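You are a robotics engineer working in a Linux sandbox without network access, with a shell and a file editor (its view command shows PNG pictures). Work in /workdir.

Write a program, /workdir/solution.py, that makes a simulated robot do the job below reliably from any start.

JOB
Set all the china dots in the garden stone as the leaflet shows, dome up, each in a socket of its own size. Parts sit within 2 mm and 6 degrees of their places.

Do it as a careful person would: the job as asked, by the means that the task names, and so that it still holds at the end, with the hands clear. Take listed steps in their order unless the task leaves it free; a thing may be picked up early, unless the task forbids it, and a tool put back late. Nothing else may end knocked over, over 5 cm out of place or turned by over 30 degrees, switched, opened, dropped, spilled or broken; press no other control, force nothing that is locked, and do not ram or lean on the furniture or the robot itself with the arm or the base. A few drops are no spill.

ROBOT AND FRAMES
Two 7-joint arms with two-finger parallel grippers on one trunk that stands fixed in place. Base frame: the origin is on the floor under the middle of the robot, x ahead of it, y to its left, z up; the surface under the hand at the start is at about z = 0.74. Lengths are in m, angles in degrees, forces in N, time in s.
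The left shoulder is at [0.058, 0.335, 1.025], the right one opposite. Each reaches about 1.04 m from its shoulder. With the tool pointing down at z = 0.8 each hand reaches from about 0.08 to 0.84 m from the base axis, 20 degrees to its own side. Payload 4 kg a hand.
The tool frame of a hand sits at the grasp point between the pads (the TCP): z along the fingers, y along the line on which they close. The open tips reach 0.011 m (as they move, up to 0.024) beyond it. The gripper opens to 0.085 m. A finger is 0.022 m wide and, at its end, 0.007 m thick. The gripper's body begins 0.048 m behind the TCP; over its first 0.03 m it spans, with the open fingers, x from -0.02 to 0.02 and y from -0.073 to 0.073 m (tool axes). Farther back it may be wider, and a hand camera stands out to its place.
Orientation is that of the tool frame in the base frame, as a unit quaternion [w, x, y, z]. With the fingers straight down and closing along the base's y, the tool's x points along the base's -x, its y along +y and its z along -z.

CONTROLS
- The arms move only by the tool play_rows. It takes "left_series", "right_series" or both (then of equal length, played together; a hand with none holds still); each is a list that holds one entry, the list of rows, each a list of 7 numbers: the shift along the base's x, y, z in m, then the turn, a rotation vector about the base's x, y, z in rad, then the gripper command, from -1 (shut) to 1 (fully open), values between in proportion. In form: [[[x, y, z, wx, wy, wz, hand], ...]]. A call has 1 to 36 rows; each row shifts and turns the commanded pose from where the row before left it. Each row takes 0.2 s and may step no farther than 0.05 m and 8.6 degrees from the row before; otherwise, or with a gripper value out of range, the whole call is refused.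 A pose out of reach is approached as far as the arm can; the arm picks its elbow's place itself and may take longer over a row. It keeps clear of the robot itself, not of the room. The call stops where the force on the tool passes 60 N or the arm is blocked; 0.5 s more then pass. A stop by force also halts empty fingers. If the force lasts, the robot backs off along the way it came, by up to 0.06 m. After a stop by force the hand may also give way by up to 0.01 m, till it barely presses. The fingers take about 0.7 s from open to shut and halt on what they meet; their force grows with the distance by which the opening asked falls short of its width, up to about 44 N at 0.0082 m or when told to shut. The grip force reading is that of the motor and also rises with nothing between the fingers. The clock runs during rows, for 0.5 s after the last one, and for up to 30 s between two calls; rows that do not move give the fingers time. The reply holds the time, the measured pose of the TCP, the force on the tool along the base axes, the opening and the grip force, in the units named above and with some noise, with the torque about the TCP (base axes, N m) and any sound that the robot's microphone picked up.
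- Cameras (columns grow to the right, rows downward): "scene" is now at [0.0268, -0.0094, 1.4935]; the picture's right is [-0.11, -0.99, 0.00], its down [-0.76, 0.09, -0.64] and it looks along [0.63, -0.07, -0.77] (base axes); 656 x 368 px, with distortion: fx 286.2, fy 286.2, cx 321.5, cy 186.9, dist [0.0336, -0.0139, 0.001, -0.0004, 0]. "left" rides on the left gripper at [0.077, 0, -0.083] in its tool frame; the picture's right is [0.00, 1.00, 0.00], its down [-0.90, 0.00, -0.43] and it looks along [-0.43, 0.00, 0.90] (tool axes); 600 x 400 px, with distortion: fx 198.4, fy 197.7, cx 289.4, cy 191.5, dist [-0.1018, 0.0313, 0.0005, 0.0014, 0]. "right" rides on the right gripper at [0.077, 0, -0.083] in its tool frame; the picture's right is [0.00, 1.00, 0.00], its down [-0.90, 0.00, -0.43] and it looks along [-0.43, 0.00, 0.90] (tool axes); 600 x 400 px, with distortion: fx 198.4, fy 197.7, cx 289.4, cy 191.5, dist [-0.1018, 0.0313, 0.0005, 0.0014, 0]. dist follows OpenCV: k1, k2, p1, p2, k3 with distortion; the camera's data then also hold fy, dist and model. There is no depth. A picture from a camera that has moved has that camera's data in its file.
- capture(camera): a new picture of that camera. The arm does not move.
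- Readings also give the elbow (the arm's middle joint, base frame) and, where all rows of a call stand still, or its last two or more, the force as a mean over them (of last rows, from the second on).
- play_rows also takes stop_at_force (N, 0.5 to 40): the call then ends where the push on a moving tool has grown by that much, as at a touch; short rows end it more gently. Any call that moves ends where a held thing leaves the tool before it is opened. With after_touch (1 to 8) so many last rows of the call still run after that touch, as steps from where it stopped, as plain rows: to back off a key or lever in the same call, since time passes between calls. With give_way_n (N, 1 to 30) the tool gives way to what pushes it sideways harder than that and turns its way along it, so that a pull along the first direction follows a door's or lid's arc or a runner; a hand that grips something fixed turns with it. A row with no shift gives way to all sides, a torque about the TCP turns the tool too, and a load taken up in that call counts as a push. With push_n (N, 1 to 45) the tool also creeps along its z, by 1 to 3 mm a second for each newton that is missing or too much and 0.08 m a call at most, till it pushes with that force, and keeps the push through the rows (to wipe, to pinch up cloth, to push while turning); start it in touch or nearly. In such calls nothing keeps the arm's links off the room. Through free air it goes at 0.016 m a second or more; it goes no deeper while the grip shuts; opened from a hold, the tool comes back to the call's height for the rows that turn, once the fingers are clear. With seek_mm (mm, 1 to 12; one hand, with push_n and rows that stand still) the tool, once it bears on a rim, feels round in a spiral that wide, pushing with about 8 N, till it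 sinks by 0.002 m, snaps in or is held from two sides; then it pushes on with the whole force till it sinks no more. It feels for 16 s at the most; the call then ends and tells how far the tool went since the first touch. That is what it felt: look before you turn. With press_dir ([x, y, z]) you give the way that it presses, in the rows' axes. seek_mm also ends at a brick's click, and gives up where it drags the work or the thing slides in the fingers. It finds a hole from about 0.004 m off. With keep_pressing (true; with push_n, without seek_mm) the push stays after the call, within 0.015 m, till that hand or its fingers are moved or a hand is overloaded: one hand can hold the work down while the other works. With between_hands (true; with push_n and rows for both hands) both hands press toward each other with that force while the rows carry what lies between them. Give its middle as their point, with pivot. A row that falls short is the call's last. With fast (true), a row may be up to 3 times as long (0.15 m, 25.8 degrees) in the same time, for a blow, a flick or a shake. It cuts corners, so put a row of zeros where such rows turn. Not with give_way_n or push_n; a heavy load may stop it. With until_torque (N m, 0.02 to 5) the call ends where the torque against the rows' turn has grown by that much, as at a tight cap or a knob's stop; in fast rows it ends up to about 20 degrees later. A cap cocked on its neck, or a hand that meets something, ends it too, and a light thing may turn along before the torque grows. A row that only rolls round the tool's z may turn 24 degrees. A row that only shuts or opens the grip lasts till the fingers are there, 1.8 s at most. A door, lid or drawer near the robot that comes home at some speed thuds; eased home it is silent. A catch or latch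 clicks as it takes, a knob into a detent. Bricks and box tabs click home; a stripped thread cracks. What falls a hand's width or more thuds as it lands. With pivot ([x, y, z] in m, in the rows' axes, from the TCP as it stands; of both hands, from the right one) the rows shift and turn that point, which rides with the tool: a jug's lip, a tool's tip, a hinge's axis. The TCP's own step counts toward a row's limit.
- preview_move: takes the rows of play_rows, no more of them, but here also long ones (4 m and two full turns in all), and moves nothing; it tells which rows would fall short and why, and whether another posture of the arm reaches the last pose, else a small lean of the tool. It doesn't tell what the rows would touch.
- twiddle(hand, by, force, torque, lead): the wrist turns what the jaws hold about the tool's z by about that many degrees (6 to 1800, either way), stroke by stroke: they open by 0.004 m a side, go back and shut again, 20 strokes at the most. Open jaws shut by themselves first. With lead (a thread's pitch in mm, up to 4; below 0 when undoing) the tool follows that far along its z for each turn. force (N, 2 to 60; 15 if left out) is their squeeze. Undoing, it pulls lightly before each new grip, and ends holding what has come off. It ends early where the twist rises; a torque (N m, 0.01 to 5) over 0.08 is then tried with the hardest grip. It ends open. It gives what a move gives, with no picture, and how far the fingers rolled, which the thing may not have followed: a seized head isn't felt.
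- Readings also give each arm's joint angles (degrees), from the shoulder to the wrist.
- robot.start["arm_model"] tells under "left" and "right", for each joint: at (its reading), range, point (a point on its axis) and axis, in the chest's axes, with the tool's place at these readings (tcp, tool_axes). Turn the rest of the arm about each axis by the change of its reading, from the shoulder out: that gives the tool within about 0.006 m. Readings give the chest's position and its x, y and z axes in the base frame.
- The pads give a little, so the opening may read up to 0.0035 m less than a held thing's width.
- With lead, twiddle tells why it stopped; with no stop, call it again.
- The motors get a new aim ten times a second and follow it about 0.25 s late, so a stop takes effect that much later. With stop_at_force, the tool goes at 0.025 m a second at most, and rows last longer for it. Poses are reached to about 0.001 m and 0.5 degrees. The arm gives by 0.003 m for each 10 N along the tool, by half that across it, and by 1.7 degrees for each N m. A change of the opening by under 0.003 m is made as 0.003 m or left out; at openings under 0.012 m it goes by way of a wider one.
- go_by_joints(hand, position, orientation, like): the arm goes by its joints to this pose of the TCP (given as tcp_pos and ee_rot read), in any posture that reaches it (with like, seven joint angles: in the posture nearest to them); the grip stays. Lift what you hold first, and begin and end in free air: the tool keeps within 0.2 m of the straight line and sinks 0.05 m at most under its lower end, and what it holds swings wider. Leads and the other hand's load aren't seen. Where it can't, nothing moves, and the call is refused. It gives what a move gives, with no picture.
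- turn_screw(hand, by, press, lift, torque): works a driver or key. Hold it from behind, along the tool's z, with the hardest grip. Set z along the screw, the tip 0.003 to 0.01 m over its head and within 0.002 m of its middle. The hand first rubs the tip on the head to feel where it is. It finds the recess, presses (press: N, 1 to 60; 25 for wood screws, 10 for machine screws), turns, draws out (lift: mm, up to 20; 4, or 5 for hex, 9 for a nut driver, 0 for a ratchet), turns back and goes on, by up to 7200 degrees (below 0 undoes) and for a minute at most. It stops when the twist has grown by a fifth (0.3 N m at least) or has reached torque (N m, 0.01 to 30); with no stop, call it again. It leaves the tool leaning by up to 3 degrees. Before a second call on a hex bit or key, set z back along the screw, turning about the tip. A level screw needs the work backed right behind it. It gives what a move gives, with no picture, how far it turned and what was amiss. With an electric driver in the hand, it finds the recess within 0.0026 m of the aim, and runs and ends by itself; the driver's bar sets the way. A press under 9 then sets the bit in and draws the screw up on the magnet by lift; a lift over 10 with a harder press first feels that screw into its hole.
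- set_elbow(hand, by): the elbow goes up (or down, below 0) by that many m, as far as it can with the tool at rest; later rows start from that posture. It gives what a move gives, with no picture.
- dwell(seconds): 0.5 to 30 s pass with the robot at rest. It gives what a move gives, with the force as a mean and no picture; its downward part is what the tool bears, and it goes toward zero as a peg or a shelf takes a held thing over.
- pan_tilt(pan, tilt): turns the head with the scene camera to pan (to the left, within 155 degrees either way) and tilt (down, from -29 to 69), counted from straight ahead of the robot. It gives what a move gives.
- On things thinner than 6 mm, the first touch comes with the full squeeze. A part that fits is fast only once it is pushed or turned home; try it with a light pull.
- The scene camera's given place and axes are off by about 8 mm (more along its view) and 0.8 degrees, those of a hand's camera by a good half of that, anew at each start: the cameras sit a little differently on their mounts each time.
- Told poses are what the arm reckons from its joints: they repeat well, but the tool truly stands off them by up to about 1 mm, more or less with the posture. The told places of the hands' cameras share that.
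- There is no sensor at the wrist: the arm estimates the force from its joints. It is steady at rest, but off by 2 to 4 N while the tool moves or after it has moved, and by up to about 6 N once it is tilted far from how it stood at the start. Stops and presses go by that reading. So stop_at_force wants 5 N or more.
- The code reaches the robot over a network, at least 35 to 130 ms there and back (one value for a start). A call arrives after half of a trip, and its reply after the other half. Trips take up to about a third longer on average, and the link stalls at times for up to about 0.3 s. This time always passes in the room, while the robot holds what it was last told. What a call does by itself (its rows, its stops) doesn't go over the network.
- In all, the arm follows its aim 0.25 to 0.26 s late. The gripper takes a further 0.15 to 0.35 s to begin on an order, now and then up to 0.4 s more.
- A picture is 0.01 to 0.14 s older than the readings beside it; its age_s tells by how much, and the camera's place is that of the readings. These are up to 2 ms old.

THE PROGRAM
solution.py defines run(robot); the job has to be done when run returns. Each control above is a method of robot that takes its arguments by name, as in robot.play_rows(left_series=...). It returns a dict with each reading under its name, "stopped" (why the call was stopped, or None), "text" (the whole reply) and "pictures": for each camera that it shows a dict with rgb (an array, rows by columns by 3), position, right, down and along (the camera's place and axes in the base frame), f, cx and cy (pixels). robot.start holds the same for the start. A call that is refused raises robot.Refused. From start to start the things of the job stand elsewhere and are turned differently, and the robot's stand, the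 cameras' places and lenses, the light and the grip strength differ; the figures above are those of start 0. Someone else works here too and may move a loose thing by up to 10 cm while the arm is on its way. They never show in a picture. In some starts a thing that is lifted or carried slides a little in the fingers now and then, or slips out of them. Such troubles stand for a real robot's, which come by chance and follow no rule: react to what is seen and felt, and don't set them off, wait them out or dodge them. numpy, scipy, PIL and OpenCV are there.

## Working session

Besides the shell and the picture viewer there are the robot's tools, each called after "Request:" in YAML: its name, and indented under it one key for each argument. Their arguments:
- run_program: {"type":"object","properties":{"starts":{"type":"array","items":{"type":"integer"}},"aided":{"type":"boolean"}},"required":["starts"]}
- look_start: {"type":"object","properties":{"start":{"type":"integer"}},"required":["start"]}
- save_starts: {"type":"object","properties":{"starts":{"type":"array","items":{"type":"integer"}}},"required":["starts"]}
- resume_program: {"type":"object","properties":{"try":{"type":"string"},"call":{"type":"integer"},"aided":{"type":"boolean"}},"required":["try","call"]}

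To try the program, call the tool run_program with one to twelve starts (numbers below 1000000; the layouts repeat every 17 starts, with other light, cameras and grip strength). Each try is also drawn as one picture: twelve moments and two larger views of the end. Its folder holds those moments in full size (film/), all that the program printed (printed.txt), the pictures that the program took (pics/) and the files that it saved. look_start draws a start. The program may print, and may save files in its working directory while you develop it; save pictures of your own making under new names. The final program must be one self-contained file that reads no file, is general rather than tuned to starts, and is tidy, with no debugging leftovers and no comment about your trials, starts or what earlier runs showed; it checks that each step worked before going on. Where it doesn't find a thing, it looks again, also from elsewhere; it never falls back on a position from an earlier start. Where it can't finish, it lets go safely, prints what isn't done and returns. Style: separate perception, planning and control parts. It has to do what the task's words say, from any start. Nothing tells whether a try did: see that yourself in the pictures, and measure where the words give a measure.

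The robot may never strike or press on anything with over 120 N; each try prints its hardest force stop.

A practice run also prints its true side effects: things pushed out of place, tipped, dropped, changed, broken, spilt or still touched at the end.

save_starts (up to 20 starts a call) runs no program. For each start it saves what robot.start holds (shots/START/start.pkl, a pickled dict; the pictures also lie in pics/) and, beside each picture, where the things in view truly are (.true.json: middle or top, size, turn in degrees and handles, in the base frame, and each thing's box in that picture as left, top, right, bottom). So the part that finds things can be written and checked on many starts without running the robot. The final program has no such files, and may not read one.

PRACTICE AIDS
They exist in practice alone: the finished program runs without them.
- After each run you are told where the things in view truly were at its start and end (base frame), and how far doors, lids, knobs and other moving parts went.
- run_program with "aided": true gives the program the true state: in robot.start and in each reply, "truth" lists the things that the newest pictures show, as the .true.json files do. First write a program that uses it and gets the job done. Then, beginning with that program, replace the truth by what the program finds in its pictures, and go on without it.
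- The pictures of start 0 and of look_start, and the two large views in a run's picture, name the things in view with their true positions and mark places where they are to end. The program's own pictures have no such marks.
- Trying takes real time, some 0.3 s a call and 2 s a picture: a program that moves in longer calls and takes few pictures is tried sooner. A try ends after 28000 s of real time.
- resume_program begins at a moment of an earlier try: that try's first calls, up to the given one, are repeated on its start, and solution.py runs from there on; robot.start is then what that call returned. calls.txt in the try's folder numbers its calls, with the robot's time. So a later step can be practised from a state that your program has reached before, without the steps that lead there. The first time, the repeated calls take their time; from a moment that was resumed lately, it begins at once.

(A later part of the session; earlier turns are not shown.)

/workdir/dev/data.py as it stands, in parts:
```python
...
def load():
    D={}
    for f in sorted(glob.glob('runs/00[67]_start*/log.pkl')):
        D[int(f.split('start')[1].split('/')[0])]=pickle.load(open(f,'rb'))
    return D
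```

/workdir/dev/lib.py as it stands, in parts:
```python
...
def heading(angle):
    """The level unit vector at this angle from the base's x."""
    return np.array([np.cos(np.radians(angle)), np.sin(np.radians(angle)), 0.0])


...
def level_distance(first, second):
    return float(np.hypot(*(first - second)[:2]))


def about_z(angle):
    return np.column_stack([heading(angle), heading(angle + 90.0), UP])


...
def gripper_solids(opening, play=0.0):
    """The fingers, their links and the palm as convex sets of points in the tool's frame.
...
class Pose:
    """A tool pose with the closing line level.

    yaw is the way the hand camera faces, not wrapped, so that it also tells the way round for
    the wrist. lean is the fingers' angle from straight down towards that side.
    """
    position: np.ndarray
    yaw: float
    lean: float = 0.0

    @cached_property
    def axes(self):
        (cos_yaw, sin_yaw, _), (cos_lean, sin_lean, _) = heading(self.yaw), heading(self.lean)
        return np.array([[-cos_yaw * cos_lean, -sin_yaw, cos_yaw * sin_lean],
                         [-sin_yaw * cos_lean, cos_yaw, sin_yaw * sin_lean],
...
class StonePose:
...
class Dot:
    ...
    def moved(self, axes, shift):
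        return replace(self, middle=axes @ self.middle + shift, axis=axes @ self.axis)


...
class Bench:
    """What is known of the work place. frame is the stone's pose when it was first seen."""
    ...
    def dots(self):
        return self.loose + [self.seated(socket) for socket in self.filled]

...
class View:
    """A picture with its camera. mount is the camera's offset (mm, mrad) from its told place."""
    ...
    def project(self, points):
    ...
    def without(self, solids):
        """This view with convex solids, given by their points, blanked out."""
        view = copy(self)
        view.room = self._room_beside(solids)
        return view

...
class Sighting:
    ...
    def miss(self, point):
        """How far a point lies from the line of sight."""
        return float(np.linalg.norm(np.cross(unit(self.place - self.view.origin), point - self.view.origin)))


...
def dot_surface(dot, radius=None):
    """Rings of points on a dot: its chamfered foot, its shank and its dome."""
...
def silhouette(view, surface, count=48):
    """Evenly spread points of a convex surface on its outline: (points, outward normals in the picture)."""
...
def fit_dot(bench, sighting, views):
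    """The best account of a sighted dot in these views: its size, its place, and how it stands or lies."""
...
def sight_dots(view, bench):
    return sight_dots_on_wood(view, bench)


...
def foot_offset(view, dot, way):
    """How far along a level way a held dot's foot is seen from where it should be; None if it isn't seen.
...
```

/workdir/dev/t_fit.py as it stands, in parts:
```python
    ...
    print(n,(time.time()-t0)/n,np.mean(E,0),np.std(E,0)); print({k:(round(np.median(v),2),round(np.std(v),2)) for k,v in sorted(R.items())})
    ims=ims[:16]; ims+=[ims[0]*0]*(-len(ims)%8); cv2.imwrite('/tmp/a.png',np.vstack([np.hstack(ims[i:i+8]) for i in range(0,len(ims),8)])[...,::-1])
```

```bash
cd /workdir; cut -c1-210 runs/008_start2/trace.txt | grep -v "  plan\|^      s" | head -230
```

```text
[15] cal 6 [-0.9 -4.5 -3.1  1.8  2.5 -1. ] [572.5, -41.0, 776.6] 0.06 0.16
[23] survey 10 [1, 2, 2, 3, 2]
[37] cal 6 [ 4.5 -1.3 -2.4  0.8  4.9 -7.3] [574.4, -40.8, 777.7] -0.09 0.18
[45] survey 18 [2, 3, 4, 5, 4] 
[45] == advance s0 [686.5, -437.1, 759.4] tilt 0 az 65 clock 66.9
[50]   fit s0 [686.6, -436.8, 759.5] tilt 0 az 62 [0.71 0.73]
[53]   felt False  F [-0.3, 0.1, 2.4] open 33.3
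[54]   grip 23.9 31.7 J [-23.5, 63.3, -34.3, 59.2, 33.3, 66.0, 142.3] elbow [400.0, -485.0, 1217.0]
[57]   felt False foot-socket (ahead,side,up) [-0.1, -0.2, 5.1] F [-0.5, 1.4, 0.9] open 23.9
[58]   stone ([0.3, -0.2, 0.2], np.float64(-0.02), 403)
[58]   foot -0.7
[60]   felt True foot-socket (ahead,side,up) [0.1, 0.3, -7.9] F [-1.6, 0.8, 2.4] open 23.9
[63] == advance s0 [580.4, 224.7, 758.0] tilt 0 az 124 clock 93.1
[70]   fit s0 [580.7, 225.0, 758.0] tilt 0 az -131 [0.84 0.79]
[73]   felt False  F [0.7, -0.1, -0.4] open 33.3
[74]   grip 23.9 32.1 J [-11.3, 54.8, -41.3, 86.5, 41.4, 54.7, 139.5] elbow [394.0, 404.0, 1270.0]
[77]   felt False foot-socket (ahead,side,up) [0.2, 0.4, 4.4] F [0.1, 0.7, 0.0] open 23.9
[78]   stone ([0.0, 0.3, -0.1], np.float64(-0.02), 380)
[78]   foot -0.5
[80]   felt False foot-socket (ahead,side,up) [0.6, 0.4, -7.8] F [-1.2, 1.1, 9.0] open 23.9
[83] == advance s1 [727.6, -280.3, 759.5] tilt 0 az 148 clock 119.8
[90]   fit s1 [727.5, -280.0, 759.3] tilt 0 az 93 [0.73 0.57]
[93]   felt False  F [0.6, -0.3, 1.5] open 29.6
[94]   grip 20.0 32.1 J [-13.6, 63.5, -42.0, 65.0, 45.9, 56.5, 154.0] elbow [422.0, -425.0, 1216.0]
[97]   felt False foot-socket (ahead,side,up) [-0.6, 0.5, 5.2] F [-0.4, 0.6, 0.6] open 20.0
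[98]   stone ([0.1, -0.1, -0.2], np.float64(-0.01), 435)
[98]   foot -0.0
[100]   felt False foot-socket (ahead,side,up) [0.6, 0.5, -8.0] F [-2.7, -1.7, 12.3] open 20.0
[103] == advance s1 [380.2, -192.9, 749.9] tilt 90 az -76 clock 154.0
[107]   STOPPED play_rows stopped in row 10 (right hand): the arm was blocked (upper arm on something outside); the commanded pose is now the measured one
[107]   MOVE FAILED right [385.0, -211.0, 836.0] yaw -76 lean -55 at [384.0, -211.0, 835.0] yaw -75 lean -54 [-50.5, 61.3, -51.4, 113.2, -6.3, 45.5, 118.6]
[107]   SETBACK the hand didn't get where it was to go
[107] == advance s1 [380.2, -192.9, 749.9] tilt 90 az -76 clock 160.2
[112]   fit s1 [382.5, -193.6, 749.8] tilt 0 az -161 [0.65 0.55]
[115]   fit s1 [382.5, -193.3, 749.9] tilt 0 az 146 [0.79 0.64]
[118]   felt False  F [-0.9, 0.3, 0.7] open 29.6
[119]   grip 20.0 31.5 J [-9.1, 43.8, -46.0, 123.1, 55.6, 37.2, 126.6] elbow [343.0, -383.0, 1331.0]
[122]   felt False foot-socket (ahead,side,up) [0.1, -0.1, 5.0] F [-0.1, -0.2, 2.3] open 20.0
[123]   stone ([-0.1, -0.1, 0.1], np.float64(0.05), 404)
[123]   foot -0.4
[125]   felt False foot-socket (ahead,side,up) [0.2, 0.2, -8.3] F [-3.4, -1.1, 11.2] open 20.0
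[128] == advance s1 [716.1, -16.3, 758.1] tilt 0 az -139 clock 190.5
[135]   fit s1 [716.8, -16.2, 757.7] tilt 0 az -94 [0.76 0.75]
[138]   felt False  F [0.2, -1.1, 0.8] open 30.4
[139]   grip 20.0 31.9 J [20.4, 70.9, -32.0, 39.2, 36.4, 66.6, 150.8] elbow [434.0, 198.0, 1166.0]
[142]   felt False foot-socket (ahead,side,up) [0.3, 0.3, 4.9] F [0.3, -0.2, 0.7] open 20.0
[143]   stone ([0.1, -0.1, 0.1], np.float64(-0.01), 416)
[143]   foot -0.0
[145]   felt True foot-socket (ahead,side,up) [0.5, 0.5, -3.5] F [1.4, -0.9, -0.8] open 20.0
[146]   STOPPED play_rows stopped in row 2 (left hand): it sank and bears again, or is held from two sides; the commanded pose is now the measured one
[146]   seek: : [[1.0, 0.0, 0.0], [0.0, 1.0, 0.0], [0.0, 0.0, 1.0]] | head pan, tilt: [1.6, 60.1] | stops so far: 1 | stopped in row 2 (left hand): it sank and bears again, or is held from two sides; the comman
[146]   felt None foot-socket (ahead,side,up) [0.7, 0.1, -8.9] F [-0.7, 0.5, -0.2] open 20.0
[157] survey 7 [0, 1, 2, 2, 2]
[167] survey 13 [0, 1, 4, 4, 4] 
[167] == advance s1 [405.2, 21.4, 749.1] tilt 0 az 124 clock 251.8
[174]   fit s1 [405.4, 21.4, 748.9] tilt 0 az 121 [0.82 0.68]
[177]   felt False  F [0.7, 0.1, 0.2] open 29.9
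[178]   grip 20.3 32.1 J [12.5, 53.2, -48.1, 101.2, 50.7, 50.2, 137.5] elbow [388.0, 265.0, 1280.0]
[181]   felt False foot-socket (ahead,side,up) [-0.2, -0.7, 5.5] F [0.9, -0.9, 0.7] open 20.3
[182]   stone ([-0.0, 0.2, -0.3], np.float64(0.04), 398)
[182]   foot -0.2
[184]   felt False foot-socket (ahead,side,up) [0.3, -0.5, -7.9] F [-3.0, 2.0, 11.1] open 20.3
[187] == advance s2 [634.2, 335.7, 758.0] tilt 0 az 149 clock 280.9
[192]   fit s2 [634.5, 335.8, 757.8] tilt 0 az 179 [0.88 0.78]
[195]   felt False  F [0.3, 0.9, -0.4] open 26.0
[196]   grip 17.2 32.5 J [-19.3, 57.3, -37.4, 77.1, 37.2, 57.8, 139.9] elbow [390.0, 452.0, 1255.0]
[199]   felt False foot-socket (ahead,side,up) [0.2, -0.4, 4.8] F [0.6, -0.8, -0.2] open 17.2
[200]   stone ([0.0, -0.3, 0.1], np.float64(0.01), 416)
[200]   foot -0.1
[202]   felt False foot-socket (ahead,side,up) [0.4, 0.1, -8.1] F [-2.3, 2.3, 8.8] open 17.2
[205] == advance s2 [607.6, 155.0, 758.0] tilt 0 az 157 clock 308.3
[210]   fit s2 [607.4, 155.0, 757.7] tilt 0 az 114 [0.89 0.73]
[213]   felt False  F [0.8, -1.3, -0.3] open 27.3
[214]   grip 17.7 31.6 J [-1.4, 58.9, -39.2, 74.5, 38.7, 60.0, 139.7] elbow [418.0, 346.0, 1246.0]
[217]   felt False foot-socket (ahead,side,up) [0.0, -0.2, 3.9] F [-0.4, -1.1, -0.2] open 17.7
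[218]   stone ([0.2, 0.1, 0.0], np.float64(-0.06), 400)
[218]   foot -0.0
[220]   felt False foot-socket (ahead,side,up) [-0.3, -0.1, -8.0] F [-3.2, 1.6, 10.3] open 17.7
[223] == advance s2 [406.6, -248.3, 749.8] tilt 0 az 166 clock 334.5
[230]   fit s2 [407.0, -248.1, 750.0] tilt 0 az 88 [0.76 0.52]
[233]   felt False  F [0.0, 0.3, 3.1] open 26.0
[234]   grip 17.7 32.4 J [-15.8, 41.9, -41.2, 122.2, 50.7, 34.7, 131.5] elbow [326.0, -412.0, 1341.0]
[237]   felt False foot-socket (ahead,side,up) [-0.4, -0.0, 5.5] F [-0.9, -0.2, 1.6] open 17.7
[238]   stone ([0.0, 0.2, -0.1], np.float64(0.03), 404)
[238]   foot -1.1
[240]   felt True foot-socket (ahead,side,up) [0.1, -0.3, -1.6] F [-0.4, -0.6, 1.7] open 17.7
[241]   STOPPED play_rows stopped in row 2 (right hand): it sank and bears again, or is held from two sides; the commanded pose is now the measured one
[241]   seek: : [[1.0, 0.0, 0.0], [0.0, 1.0, 0.0], [0.0, 0.0, 1.0]] | head pan, tilt: [1.6, 60.1] | stops so far: 1 | stopped in row 2 (right hand): it sank and bears again, or is held from two sides; the comma
[241]   felt None foot-socket (ahead,side,up) [0.6, -0.9, -7.9] F [-1.3, -0.5, 1.4] open 17.7
[244] == advance s2 [658.0, -239.1, 759.5] tilt 0 az 169 clock 368.7
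[249]   fit s2 [657.6, -238.8, 759.4] tilt 0 az 124 [0.79 0.67]
[252]   felt False  F [0.9, -0.7, 1.2] open 27.3
[253]   grip 17.2 31.7 J [-7.9, 60.4, -36.5, 68.2, 35.8, 62.3, 138.2] elbow [419.0, -387.0, 1236.0]
[256]   felt False foot-socket (ahead,side,up) [0.1, -0.0, 4.5] F [1.3, -0.3, -0.2] open 17.2
[257]   stone ([0.2, 0.3, -0.1], np.float64(-0.01), 380)
[257]   foot -2.3
[257]   SETBACK a dot slid in the fingers
[260]   felt True foot [614.9, -280.4, 749.8] F [0.2, -1.0, 1.9] open 17.2
[262] == advance s2 [614.4, -280.8, 759.1] tilt 0 az 166 clock 399.5
[267]   fit s2 [616.6, -279.6, 759.4] tilt 0 az 170 [0.73 0.61]
[270]   felt False  F [-0.9, 0.5, 1.8] open 27.3
[271]   grip 17.2 32.1 J [-13.7, 55.8, -36.5, 79.9, 36.5, 56.4, 139.5] elbow [395.0, -418.0, 1264.0]
[274]   felt False foot-socket (ahead,side,up) [0.6, 1.1, 5.2] F [-0.8, -0.3, 3.4] open 17.2
[275]   stone ([-0.1, 0.1, -0.1], np.float64(0.02), 378)
[275]   foot -3.1
[275]   SETBACK a dot slid in the fingers
[278]   felt True foot [614.7, -280.8, 749.8] F [-0.1, 0.2, 2.4] open 17.2
[280] == advance s2 [614.4, -280.8, 758.9] tilt 0 az 129 clock 430.8
[285]   fit s2 [616.7, -279.5, 759.0] tilt 0 az -63 [0.66 0.7 ]
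[288]   felt False  F [0.6, 0.8, 1.6] open 26.8
[289]   grip 17.7 32.1 J [-13.5, 55.5, -35.7, 80.2, 35.7, 55.8, 139.9] elbow [394.0, -417.0, 1266.0]
[292]   felt False foot-socket (ahead,side,up) [-0.1, 0.8, 4.3] F [1.3, 0.5, 1.9] open 17.7
[293]   stone ([-0.1, -0.2, 0.3], np.float64(-0.0), 378)
[293]   foot -1.8
[295]   felt True foot-socket (ahead,side,up) [0.7, -0.3, -1.6] F [-2.0, 0.4, 1.9] open 17.7
[296]   STOPPED play_rows stopped in row 2 (right hand): it sank and bears again, or is held from two sides; the commanded pose is now the measured one
[296]   seek: : [[1.0, 0.0, 0.0], [0.0, 1.0, 0.0], [0.0, 0.0, 1.0]] | head pan, tilt: [1.6, 60.1] | stops so far: 1 | stopped in row 2 (right hand): it sank and bears again, or is held from two sides; the comma
[296]   felt None foot-socket (ahead,side,up) [1.3, -0.4, -8.3] F [-0.5, -0.9, 1.0] open 17.7
[299] == advance s3 [650.6, -392.1, 759.3] tilt 0 az 130 clock 459.9
[304]   fit s3 [650.9, -391.6, 759.4] tilt 0 az 141 [0.72 0.72]
[307]   felt False  F [0.6, -0.2, 1.5] open 23.9
[308]   grip 15.1 31.7 J [-21.3, 57.8, -32.1, 71.7, 31.7, 59.2, 144.7] elbow [388.0, -465.0, 1252.0]
[311]   felt False foot-socket (ahead,side,up) [-0.4, 0.4, 4.5] F [0.0, 1.9, 1.1] open 15.1
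[312]   stone ([0.1, -0.0, 0.1], np.float64(-0.02), 373)
[312]   foot -1.3
[314]   felt True foot-socket (ahead,side,up) [0.1, -0.6, -2.0] F [-1.1, -0.2, 2.0] open 15.1
[315]   STOPPED play_rows stopped in row 2 (right hand): it sank and bears again, or is held from two sides; the commanded pose is now the measured one
[315]   seek: : [[1.0, 0.0, 0.0], [0.0, 1.0, 0.0], [0.0, 0.0, 1.0]] | head pan, tilt: [1.6, 60.1] | stops so far: 1 | stopped in row 2 (right hand): it sank and bears again, or is held from two sides; the comma
[315]   felt None foot-socket (ahead,side,up) [0.8, -1.3, -8.1] F [-0.3, -0.3, 2.9] open 15.1
[318] == advance s3 [727.6, -189.9, 759.2] tilt 0 az 148 clock 491.5
[323]   fit s3 [727.2, -189.4, 759.3] tilt 0 az 108 [0.82 0.54]
[326]   felt False  F [0.2, -0.8, 0.9] open 23.7
[327]   grip 15.1 31.5 J [-1.0, 62.3, -34.0, 62.4, 40.2, 56.2, 141.6] elbow [431.0, -343.0, 1224.0]
[330]   felt False foot-socket (ahead,side,up) [-0.3, 0.4, 4.5] F [-0.3, -0.4, -0.3] open 15.1
[331]   stone ([-0.0, 0.3, -0.1], np.float64(0.0), 362)
[331]   foot -1.3
[333]   felt True foot-socket (ahead,side,up) [0.1, -0.1, -0.7] F [-0.4, 0.1, 1.8] open 15.1
[334]   STOPPED play_rows stopped in row 2 (right hand): it sank and bears again, or is held from two sides; the commanded pose is now the measured one
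[334]   seek: : [[1.0, 0.0, 0.0], [0.0, 1.0, 0.0], [0.0, 0.0, 1.0]] | head pan, tilt: [1.6, 60.1] | stops so far: 1 | stopped in row 2 (right hand): it sank and bears again, or is held from two sides; the comma
[334]   felt None foot-socket (ahead,side,up) [0.3, -1.0, -8.0] F [-1.1, -1.8, 1.2] open 14.8
[337] == advance s3 [410.2, -20.0, 749.1] tilt 0 az 57 clock 529.0
[338]   preview: left hand would fall short: row 6, 7, 8, 9 (row 6: the arm would meet the other arm; short by 0.014 m and 7.0 degrees; another posture of the arm reaches the last pose)
[339]   preview: left hand would fall short: row 6, 7, 8, 9 (row 6: the arm would meet the other arm; short by 0.019 m and 11.0 degrees; another posture of the arm reaches the last pose)
[340]   preview: left hand would fall short: row 7, 8, 9 (row 7: the arm would meet the other arm; short by 0.026 m and 23.0 degrees; no clear posture reaches the last pose from here; it does with the tool turn
[341]   preview: left hand would fall short: row 7, 8, 9 (row 7: the arm would meet the other arm; short by 0.027 m and 26.0 degrees; no clear posture reaches the last pose from here; it does with the tool turn
[342]   preview: left hand would fall short: row 6, 7, 8, 9 (row 6: the arm would meet the other arm; short by 0.051 m and 24.0 degrees; another posture of the arm reaches the last pose)
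[343]   preview: left hand would fall short: row 6, 7, 8, 9 (row 6: the arm would meet the other arm; short by 0.056 m and 31.0 degrees; another posture of the arm reaches the last pose)
[348]   fit s3 [406.2, -14.3, 750.0] tilt 0 az 99 [0.78 0.34]
[351]   felt False  F [0.0, -2.0, 0.8] open 23.9
[352]   grip 14.8 31.8 J [14.5, 52.6, -46.0, 99.8, 48.5, 49.6, 140.0] elbow [383.0, -254.0, 1284.0]
[355]   felt False foot-socket (ahead,side,up) [0.4, -0.4, 4.2] F [-0.7, -0.7, 2.2] open 14.8
[356]   stone None
[356]   SETBACK the stone isn't seen well
[359]   felt True foot [414.3, 38.9, 740.4] F [-1.1, -0.4, 1.3] open 14.8
[361] == advance s3 [482.8, 336.8, 758.1] tilt 0 az 56 clock 567.0
[368]   fit s3 [482.8, 337.1, 757.7] tilt 0 az -161 [0.88 0.72]
[371]   felt False  F [0.6, 0.5, 0.4] open 23.9
[372]   grip 15.1 32.1 J [-26.4, 44.3, -37.7, 109.9, 40.9, 40.4, 143.6] elbow [318.0, 465.0, 1329.0]
[375]   felt False foot-socket (ahead,side,up) [0.3, -0.2, 5.2] F [-1.1, -0.2, 0.1] open 15.1
[376]   stone ([0.2, -0.2, -0.1], np.float64(0.08), 387)
[376]   foot -0.3
[378]   felt False foot-socket (ahead,side,up) [0.0, -0.4, -8.1] F [-3.7, 1.1, 7.6] open 15.1
[381] == advance s3 [414.4, 39.2, 750.2] tilt 0 az 40 clock 599.1
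[386]   fit s3 [414.0, 38.9, 748.5] tilt 0 az -134 [0.86 0.66]
[389]   felt False  F [-0.8, -0.2, 0.1] open 24.7
[390]   grip 14.8 32.0 J [12.1, 50.4, -43.6, 103.1, 47.1, 46.4, 139.7] elbow [376.0, 269.0, 1296.0]
[393]   felt False foot-socket (ahead,side,up) [-0.3, 0.5, 5.0] F [-0.6, -0.4, -0.1] open 14.8
[394]   stone ([-0.3, 0.0, 0.1], np.float64(0.02), 403)
[394]   foot -0.0
[396]   felt False foot-socket (ahead,side,up) [0.1, -0.1, -8.6] F [-3.8, 2.1, 9.7] open 14.8
[399] == advance s4 [564.5, 328.7, 757.9] tilt 0 az 172 clock 627.7
[404]   fit s4 [564.8, 328.9, 757.7] tilt 0 az 177 [0.92 0.71]
[407]   felt False  F [-0.7, -1.0, -0.4] open 20.8
[408]   grip 12.7 32.3 J [-20.9, 51.3, -36.4, 91.0, 37.4, 50.6, 146.0] elbow [362.0, 453.0, 1291.0]
[411]   felt False foot-socket (ahead,side,up) [0.6, 0.1, 4.7] F [0.4, 0.0, 0.6] open 12.7
[412]   stone ([0.2, 0.1, 0.1], np.float64(-0.08), 212)
[412]   foot 0.1
[414]   felt False foot-socket (ahead,side,up) [0.2, 0.1, -8.6] F [-2.8, 1.4, 9.2] open 12.7
[417] == advance s4 [633.4, 197.0, 758.0] tilt 0 az 126 clock 658.6
[422]   fit s4 [633.6, 196.6, 758.1] tilt 0 az -91 [0.89 0.61]
[425]   felt False  F [0.0, -0.1, 1.2] open 22.4
[426]   grip 12.7 31.9 J [-4.6, 58.7, -36.7, 73.0, 35.9, 59.8, 141.8] elbow [416.0, 366.0, 1247.0]
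[429]   felt False foot-socket (ahead,side,up) [0.3, 0.0, 4.5] F [-0.4, -0.5, 0.7] open 12.7
[430]   stone ([-0.0, 0.2, -0.1], np.float64(0.07), 400)
[430]   foot 0.2
[432]   felt False foot-socket (ahead,side,up) [0.4, -0.3, -8.1] F [-3.8, 1.0, 10.2] open 12.7
[435] == advance s4 [544.7, -343.9, 759.1] tilt 0 az -3 clock 690.2
[436]   preview: right hand would fall short: row 7 (row 7: the arm would meet the other arm; short by 0.007 m and 0.0 degrees; no clear posture reaches the last pose from here; it does with the tool turned by 
[443]   fit s4 [545.1, -343.8, 759.2] tilt 0 az 159 [0.69 0.73]
[446]   felt False  F [-0.6, -1.0, 0.1] open 20.3
[447]   grip 12.7 31.8 J [-25.9, 49.7, -39.5, 97.6, 40.8, 47.8, 141.5] elbow [343.0, -475.0, 1300.0]
[450]   felt False foot-socket (ahead,side,up) [0.6, -1.0, 4.1] F [-1.6, 1.4, 1.5] open 12.7
[451]   stone ([0.1, -0.0, -0.1], np.float64(-0.01), 395)
[451]   foot -0.9
[453]   felt False foot-socket (ahead,side,up) [0.4, -0.3, -8.0] F [-3.2, -3.3, 11.7] open 12.7
[456] == advance s4 [726.4, -343.0, 759.4] tilt 0 az -173 clock 722.2
[461]   fit s4 [726.8, -342.7, 759.2] tilt 0 az -161 [0.85 0.7 ]
[464]   felt False  F [-2.0, -1.2, 2.3] open 21.6
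[465]   grip 12.7 31.8 J [-11.3, 66.7, -30.6, 48.7, 29.8, 70.9, 141.6] elbow [437.0, -412.0, 1194.0]
[468]   felt False foot-socket (ahead,side,up) [-0.5, -0.2, 4.8] F [-0.3, 0.2, 0.0] open 12.7
[469]   stone ([-0.3, -0.0, -0.1], np.float64(0.0), 396)
[469]   foot -2.1
[469]   SETBACK a dot slid in the fingers
[472]   felt True foot [414.4, -101.1, 740.3] F [0.2, 0.0, 2.7] open 12.7
[474] == advance s4 [414.4, -100.8, 750.0] tilt 0 az 172 clock 755.6
[479]   fit s4 [416.3, -100.1, 750.0] tilt 0 az 108 [0.78 0.47]
[482]   felt False  F [-0.7, -1.0, 1.8] open 21.6
[483]   grip 12.7 31.6 J [4.3, 48.7, -44.4, 108.0, 48.6, 44.5, 137.0] elbow [373.0, -313.0, 1306.0]
[486]   felt False foot-socket (ahead,side,up) [0.4, -0.1, 5.6] F [-0.8, 1.1, 1.5] open 12.7
[487]   stone ([0.1, -0.2, 0.0], np.float64(-0.07), 219)
[487]   foot -0.9
[489]   felt True foot-socket (ahead,side,up) [0.0, 0.6, -8.0] F [-1.2, -0.7, 1.9] open 12.7
[494] cpu 90
```

View /workdir/runs/008_start2/film.png

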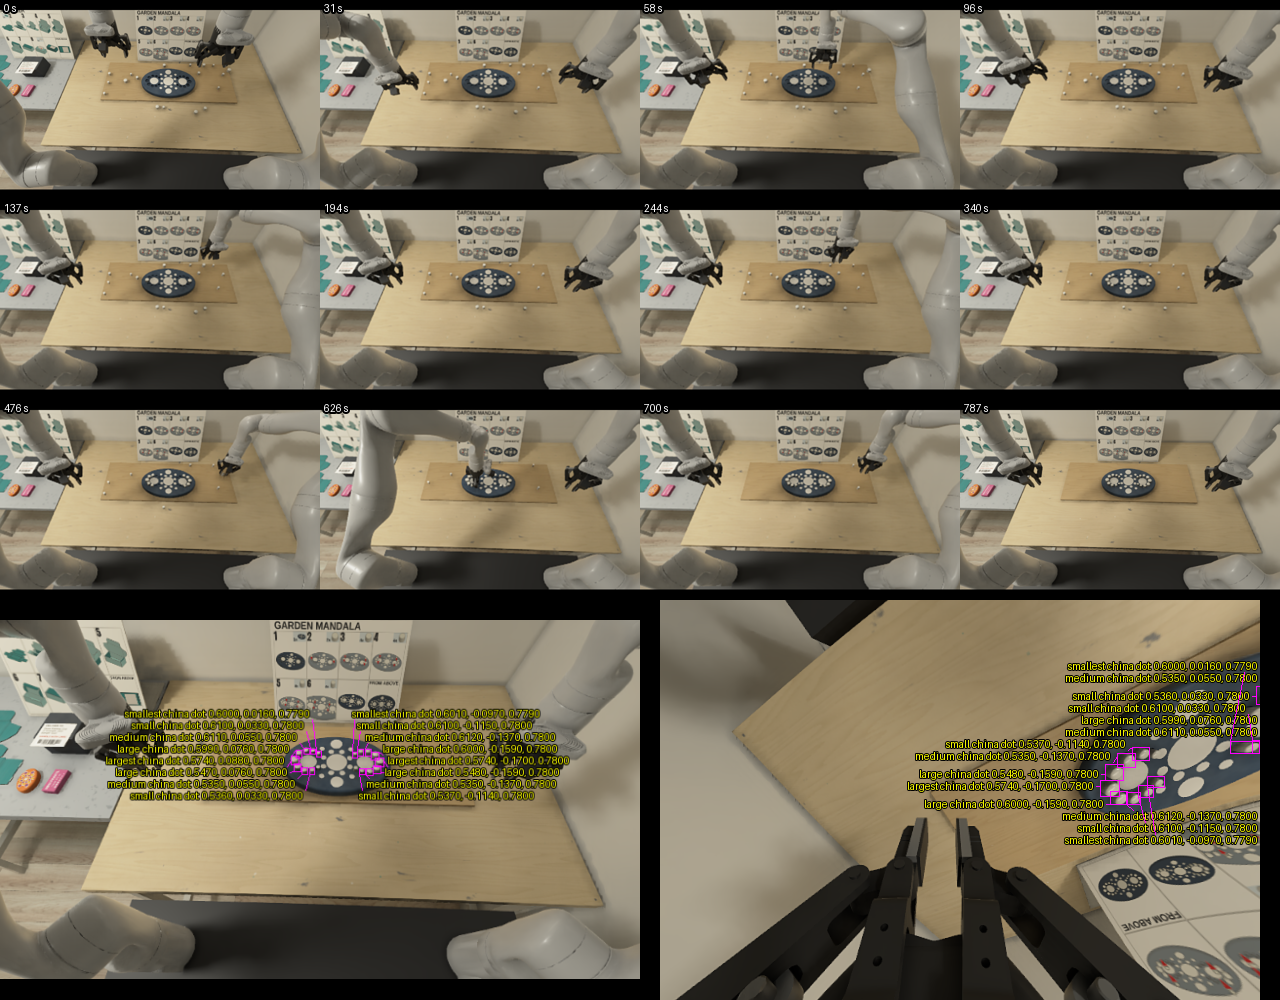

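```bash
cd /workdir && ls -la --time-style=full-iso runs/008_start2 | head; ls runs/008_start2/pics | head -8; cat > dev/rl.py <<'E'
import sys,pickle,glob,os; sys.path.insert(0,'/workdir/dev')
from lib import *
class Run:
    def __init__(s,name):
        s.dir=glob.glob(f'/workdir/runs/{name}*')[0]; s.L=pickle.load(open(s.dir+'/log.pkl','rb'))
        fs=[f for f in sorted(glob.glob(s.dir+'/pics/*.png'),key=lambda f:int(os.path.basename(f).split('_')[0])) if 'scene' not in f and not os.path.basename(f).startswith('000')]
        assert len(fs)==len(s.L),(len(fs),len(s.L))
        for l,f in zip(s.L,fs): l['file']=f
        s.by={l['n']:l for l in s.L}
    def view(s,n,mount=None):
        l=s.by[n]; v=View(dict(l['cam'],rgb=cv2.imread(l['file'])[...,::-1]),l['mount'] if mount is None else mount)
        v=v.without([l['tcp']+so@l['axes'].T for so in gripper_solids(round(l['opening'],3))]); v.n=n; return v
    def bench(s,n):
        l=s.by[n]; return Bench(StonePose(*l['frame']),StonePose(*l['stone']),[Dot(**d) for d in l['loose']],set(l['filled']))
    def held(s,n):
        l=s.by[n]; return Dot(**l['held']).moved(l['axes'],l['tcp'])
def draw(v,dots,at=None,half=28,sc=5,gain=1.15,text=None):
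    c=np.round(v.project(dots[0].middle if at is None else at)).astype(int); im=cv2.getRectSubPix(v.rgb,(2*half+1,2*half+1),tuple(map(float,c)))
    im=cv2.resize((np.clip(im*gain/255,0,1)**.8*255).astype(np.uint8),None,fx=sc,fy=sc,interpolation=cv2.INTER_CUBIC)
    for dot,col in zip(dots,[(255,0,0),(0,160,255),(0,255,0)]*30):
        p,_=silhouette(v,dot_surface(dot))
        for u in (v.project(p)-c+half+.5)*sc-.5: cv2.circle(im,tuple(np.round(u).astype(int).tolist()),1 if sc>3 else 0,col,-1)
    cv2.putText(im,text or str(v.n),(2,12),0,.4,(0,0,255),1)
    return im
def sheet(ims,cols,f='/tmp/a.png'):
    ims=ims+[ims[0]*0]*(-len(ims)%cols); cv2.imwrite(f,np.vstack([np.hstack(ims[i:i+cols]) for i in range(0,len(ims),cols)])[...,::-1])
E
cat > /tmp/q.py <<'E'
import sys; sys.path.insert(0,'dev')
from rl import *
R=Run('008'); ims=[]
L=R.L
for i,l in enumerate(L):
    if l['tag']=='set_in_socket' and l['held'] and l['n'] in (58,98,200,257,275,312):
        A,B=R.view(L[i-2]['n']),R.view(L[i-1]['n']); b=R.bench(L[i-1]['n']); c=l['held']
        d0=min(b.loose,key=lambda d:level_distance(d.middle,L[i-1]['tcp']))
        s=min(sight_dots(A,b),key=lambda s:s.miss(d0.middle)); f=fit_dot(b,s,[A,B]); fa=fit_dot(b,s,[A]); fb=fit_dot(b,s,[B])
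        Rz=about_z(l['pose'][1]); Rb=about_z(L[i-1]['pose'][1])
        print(l['n'],l['hand'],f.supports,'A',np.round((fa.dot.middle-f.dot.middle)@Rb*1e3,1),fa.support,'B',np.round((fb.dot.middle-f.dot.middle)@Rb*1e3,1),fb.support,fb.dot.size,f.dot.size,'age',[x['cam'].get('age_s') for x in L[i-2:i+1]])
        ims+=[draw(A,[f.dot]),draw(B,[f.dot]),draw(R.view(l['n']),[R.held(l['n'])],gain=2)]
sheet(ims,6)
E
python3 /tmp/q.py
```

```text
total 1736
drwxr-xr-x  4 agent agent    4096 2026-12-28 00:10:32.827552127 +0000 .
drwxr-xr-x 14 agent agent    4096 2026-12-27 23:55:44.327509651 +0000 ..
-rw-r--r--  1 agent agent   10654 1970-01-01 00:00:00.000000000 +0000 calls.txt
drwxr-xr-x  2 agent agent    4096 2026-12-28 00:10:32.779552125 +0000 film
-rw-r--r--  1 agent agent 1418443 1970-01-01 00:00:00.000000000 +0000 film.png
-rw-r--r--  1 agent agent  213331 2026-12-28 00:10:06.375550863 +0000 log.pkl
drwxr-xr-x  2 agent agent   12288 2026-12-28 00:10:04.175426418 +0000 pics
-rw-r--r--  1 agent agent     228 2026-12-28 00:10:06.368413586 +0000 printed.txt
-rw-r--r--  1 agent agent   69021 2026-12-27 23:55:44.335188908 +0000 solution.py
000_left.json
000_left.png
000_right.json
000_right.png
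000_scene.json
000_scene.png
004_scene.json
004_scene.png
58 right [0.70813299 0.7293809 ] A [-0.   0.2 -0.1] 0.7225498263992666 B [ 0.2 -0.2 -0.2] 0.7538563340527551 0 0 age [0.049, 0.023, 0.047]
98 right [0.72850957 0.56748745] A [0.  0.1 0.1] 0.7883447476148481 B [-0.2 -0.1 -0. ] 0.6038136206365201 1 1 age [0.036, 0.023, 0.038]
200 left [0.88283795 0.77758311] A [-0.  -0.  -0.1] 0.8988657895951243 B [ 0.2  0.  -0.1] 0.7966405456644133 2 2 age [0.021, 0.038, 0.034]
257 right [0.78877219 0.67429791] A [-0.   0.  -0.1] 0.771337866601265 B [ 0.2 -0.1 -0.2] 0.6911592746604045 2 2 age [0.026, 0.047, 0.033]
275 right [0.73361214 0.60684439] A [-0.  -0.  -0.1] 0.7107960742175544 B [ 0.3  0.1 -0.3] 0.6235171197857287 2 2 age [0.026, 0.031, 0.025]
312 right [0.72031893 0.71812064] A [-0.  -0.  -0.1] 0.6922616399549065 B [ 0.3  0.  -0.2] 0.7321786040202866 3 3 age [0.045, 0.036, 0.049]
```

View /tmp/a.png

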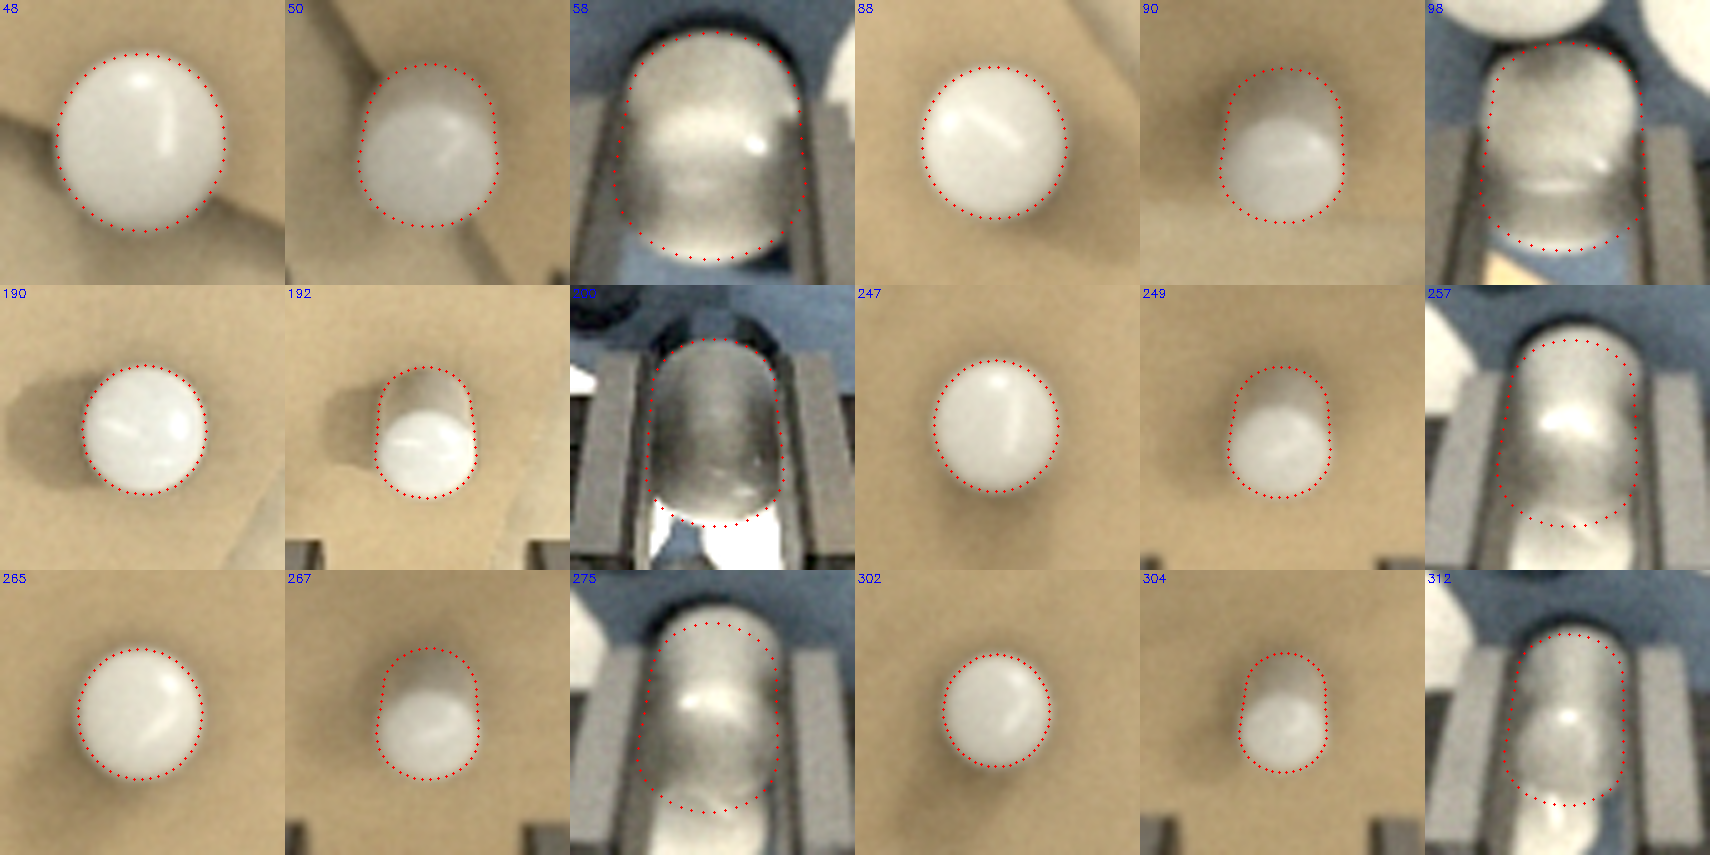

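```bash
cd /workdir && cat > /tmp/q.py <<'E'
import sys; sys.path.insert(0,'dev')
from rl import *
R=Run('008'); ims=[]
L=R.L
for i,l in enumerate(L):
    if l['tag']=='set_in_socket' and l['held']:
        v=R.view(l['n']); c=l['cam']
        cam=(np.array(c['position'])-l['tcp'])@l['axes']; al=np.array(c['along'])@l['axes']
        d=R.held(l['n']); o=foot_offset(v,d,heading(l['pose'][1]))
        print(l['n'],l['hand'],'s',d.size,'pick yaw',round(L[i-1]['pose'][1]),'put',round(l['pose'][1]),'lean',round(l['pose'][2]),'cam',np.round(cam*1e3,1),np.round(al*1e3),'held',np.round(l['held']['middle']*1e3,1),np.round(l['held']['axis']*57.3,1)[:2],'off',round(o*1e3,1), 'px',np.round(v.project(d.middle),1))
        if l['hand']=='right':
            im=cv2.resize((np.clip(v.rgb[200:290,255:345]*2/255,0,1)**.8*255).astype(np.uint8),None,fx=3,fy=3,interpolation=cv2.INTER_CUBIC)
            for k in range(0,270,30): im[k,::3]=(255,0,0); im[::3,k]=(255,0,0)
            cv2.putText(im,str(l['n']),(2,12),0,.5,(0,255,0),1); ims.append(im)
sheet(ims,6)
E
python3 /tmp/q.py
```

```text
58 right s 0 pick yaw -29 put 3 lean 0 cam [ 75.6  -0.3 -83.3] [-430.    0.  903.] held [ 0.3  0.  24.5] [-0.1  0.3] off -0.7 px [281.8 225.8]
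78 left s 0 pick yaw -2 put -11 lean 0 cam [ 77.5  -0.4 -82.7] [-431.   -0.  902.] held [-0.1  0.  24.6] [ 0.1 -0. ] off -0.5 px [290.9 233.6]
98 right s 1 pick yaw 5 put 13 lean 10 cam [ 75.6  -0.7 -82.8] [-431.   -0.  903.] held [ 4.2  0.  25.9] [-9.9 -0. ] off -0.0 px [282.5 220.1]
123 right s 1 pick yaw 24 put -15 lean 0 cam [ 75.6   0.2 -83.2] [-431.   -1.  902.] held [ 0.7  0.  24.7] [ 0.  -0.1] off -0.4 px [281.2 224.9]
143 left s 1 pick yaw -13 put -21 lean 10 cam [ 77.3  -0.4 -82.9] [-429.   -1.  903.] held [ 2.4  0.  26.8] [-10.    0.2] off -0.0 px [290.9 228.6]
182 left s 1 pick yaw -42 put 12 lean 0 cam [ 77.3  -0.1 -82. ] [-432.    0.  902.] held [ 0.7  0.  24.6] [ 0.2 -0.2] off -0.2 px [290.4 233. ]
200 left s 2 pick yaw 15 put 40 lean 0 cam [ 77.2  -0.1 -82.3] [-430.   -0.  903.] held [-2.7  0.  24.5] [-0.2 -0. ] off -0.1 px [290.4 237.1]
218 left s 2 pick yaw -3 put -27 lean 0 cam [ 77.1  -0.5 -82.7] [-431.    0.  902.] held [ 5.6  0.  24.2] [0.1 0.1] off -0.0 px [291.  226.6]
238 right s 2 pick yaw 14 put -58 lean 0 cam [ 76.    1.  -83.1] [-431.   -0.  902.] held [ 0.3  0.  25.5] [-0.  0.] off -1.1 px [280.1 225.4]
257 right s 2 pick yaw -11 put -115 lean 0 cam [ 77.3   1.2 -83.3] [-430.    1.  903.] held [ 0.2  0.  24.3] [0. 0.] off -2.3 px [279.5 228.2]
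275 right s 2 pick yaw -4 put -115 lean 0 cam [ 77.5   1.1 -82.6] [-431.    0.  902.] held [-0.6  0.  23.7] [ 0.1 -0.2] off -3.1 px [279.7 230.1]
293 right s 2 pick yaw -4 put -115 lean 0 cam [ 77.1   1.  -83.6] [-431.    1.  903.] held [-0.6  0.  23.6] [-0.  -0.1] off -1.8 px [279.8 229.1]
312 right s 3 pick yaw -21 put -73 lean 0 cam [ 76.5   1.1 -83. ] [-432.    0.  902.] held [-3.   0.  24.7] [ 0.1 -0.1] off -1.3 px [280.  230.5]
331 right s 3 pick yaw -3 put -90 lean 10 cam [ 76.6   1.  -82.9] [-430.    0.  903.] held [-1.1  0.  26.3] [-9.8  0. ] off -1.3 px [279.9 227.3]
356 right s 3 pick yaw 42 put -73 lean 0 cam [ 76.4   0.9 -83.6] [-431.    2.  902.] held [ 2.7  0.  24.6] [-0.   0.1] off -0.4 px [279.7 223.2]
376 left s 3 pick yaw 0 put 76 lean 0 cam [ 77.2   0.5 -82.2] [-431.   -1.  902.] held [-3.8  0.  24.6] [ 0.2 -0.2] off -0.3 px [289.7 238.2]
394 left s 3 pick yaw -40 put 83 lean 0 cam [ 77.2   0.3 -82.6] [-430.   -1.  903.] held [-2.8  0.  25.2] [-0.1 -0.1] off -0.0 px [290.1 236.3]
412 left s 4 pick yaw 4 put -33 lean 0 cam [ 76.9  -0.6 -82.6] [-430.    0.  903.] held [ 5.8  0.  25.4] [0.2 0.4] off 0.1 px [291.  225.2]
430 left s 4 pick yaw 2 put 54 lean 0 cam [ 77.    0.2 -82.7] [-429.    0.  903.] held [-3.2  0.  24.1] [ 0.2 -0.2] off 0.2 px [289.7 237.4]
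451 right s 4 pick yaw -6 put -56 lean 0 cam [ 76.1   0.8 -82.9] [-431.    1.  902.] held [-2.6  0.  24.2] [-0.2  0.1] off -0.9 px [280.  230.2]
469 right s 4 pick yaw -26 put -114 lean 0 cam [ 77.1   1.  -82.9] [-431.    1.  903.] held [-3.2  0.  23.8] [ 0.2 -0.2] off -2.1 px [279.8 232.7]
487 right s 4 pick yaw 33 put 26 lean 0 cam [ 75.9  -0.1 -83. ] [-430.   -2.  903.] held [ 6.3  0.  25.3] [ 0.  -0.1] off -0.9 px [281.9 218.4]
```

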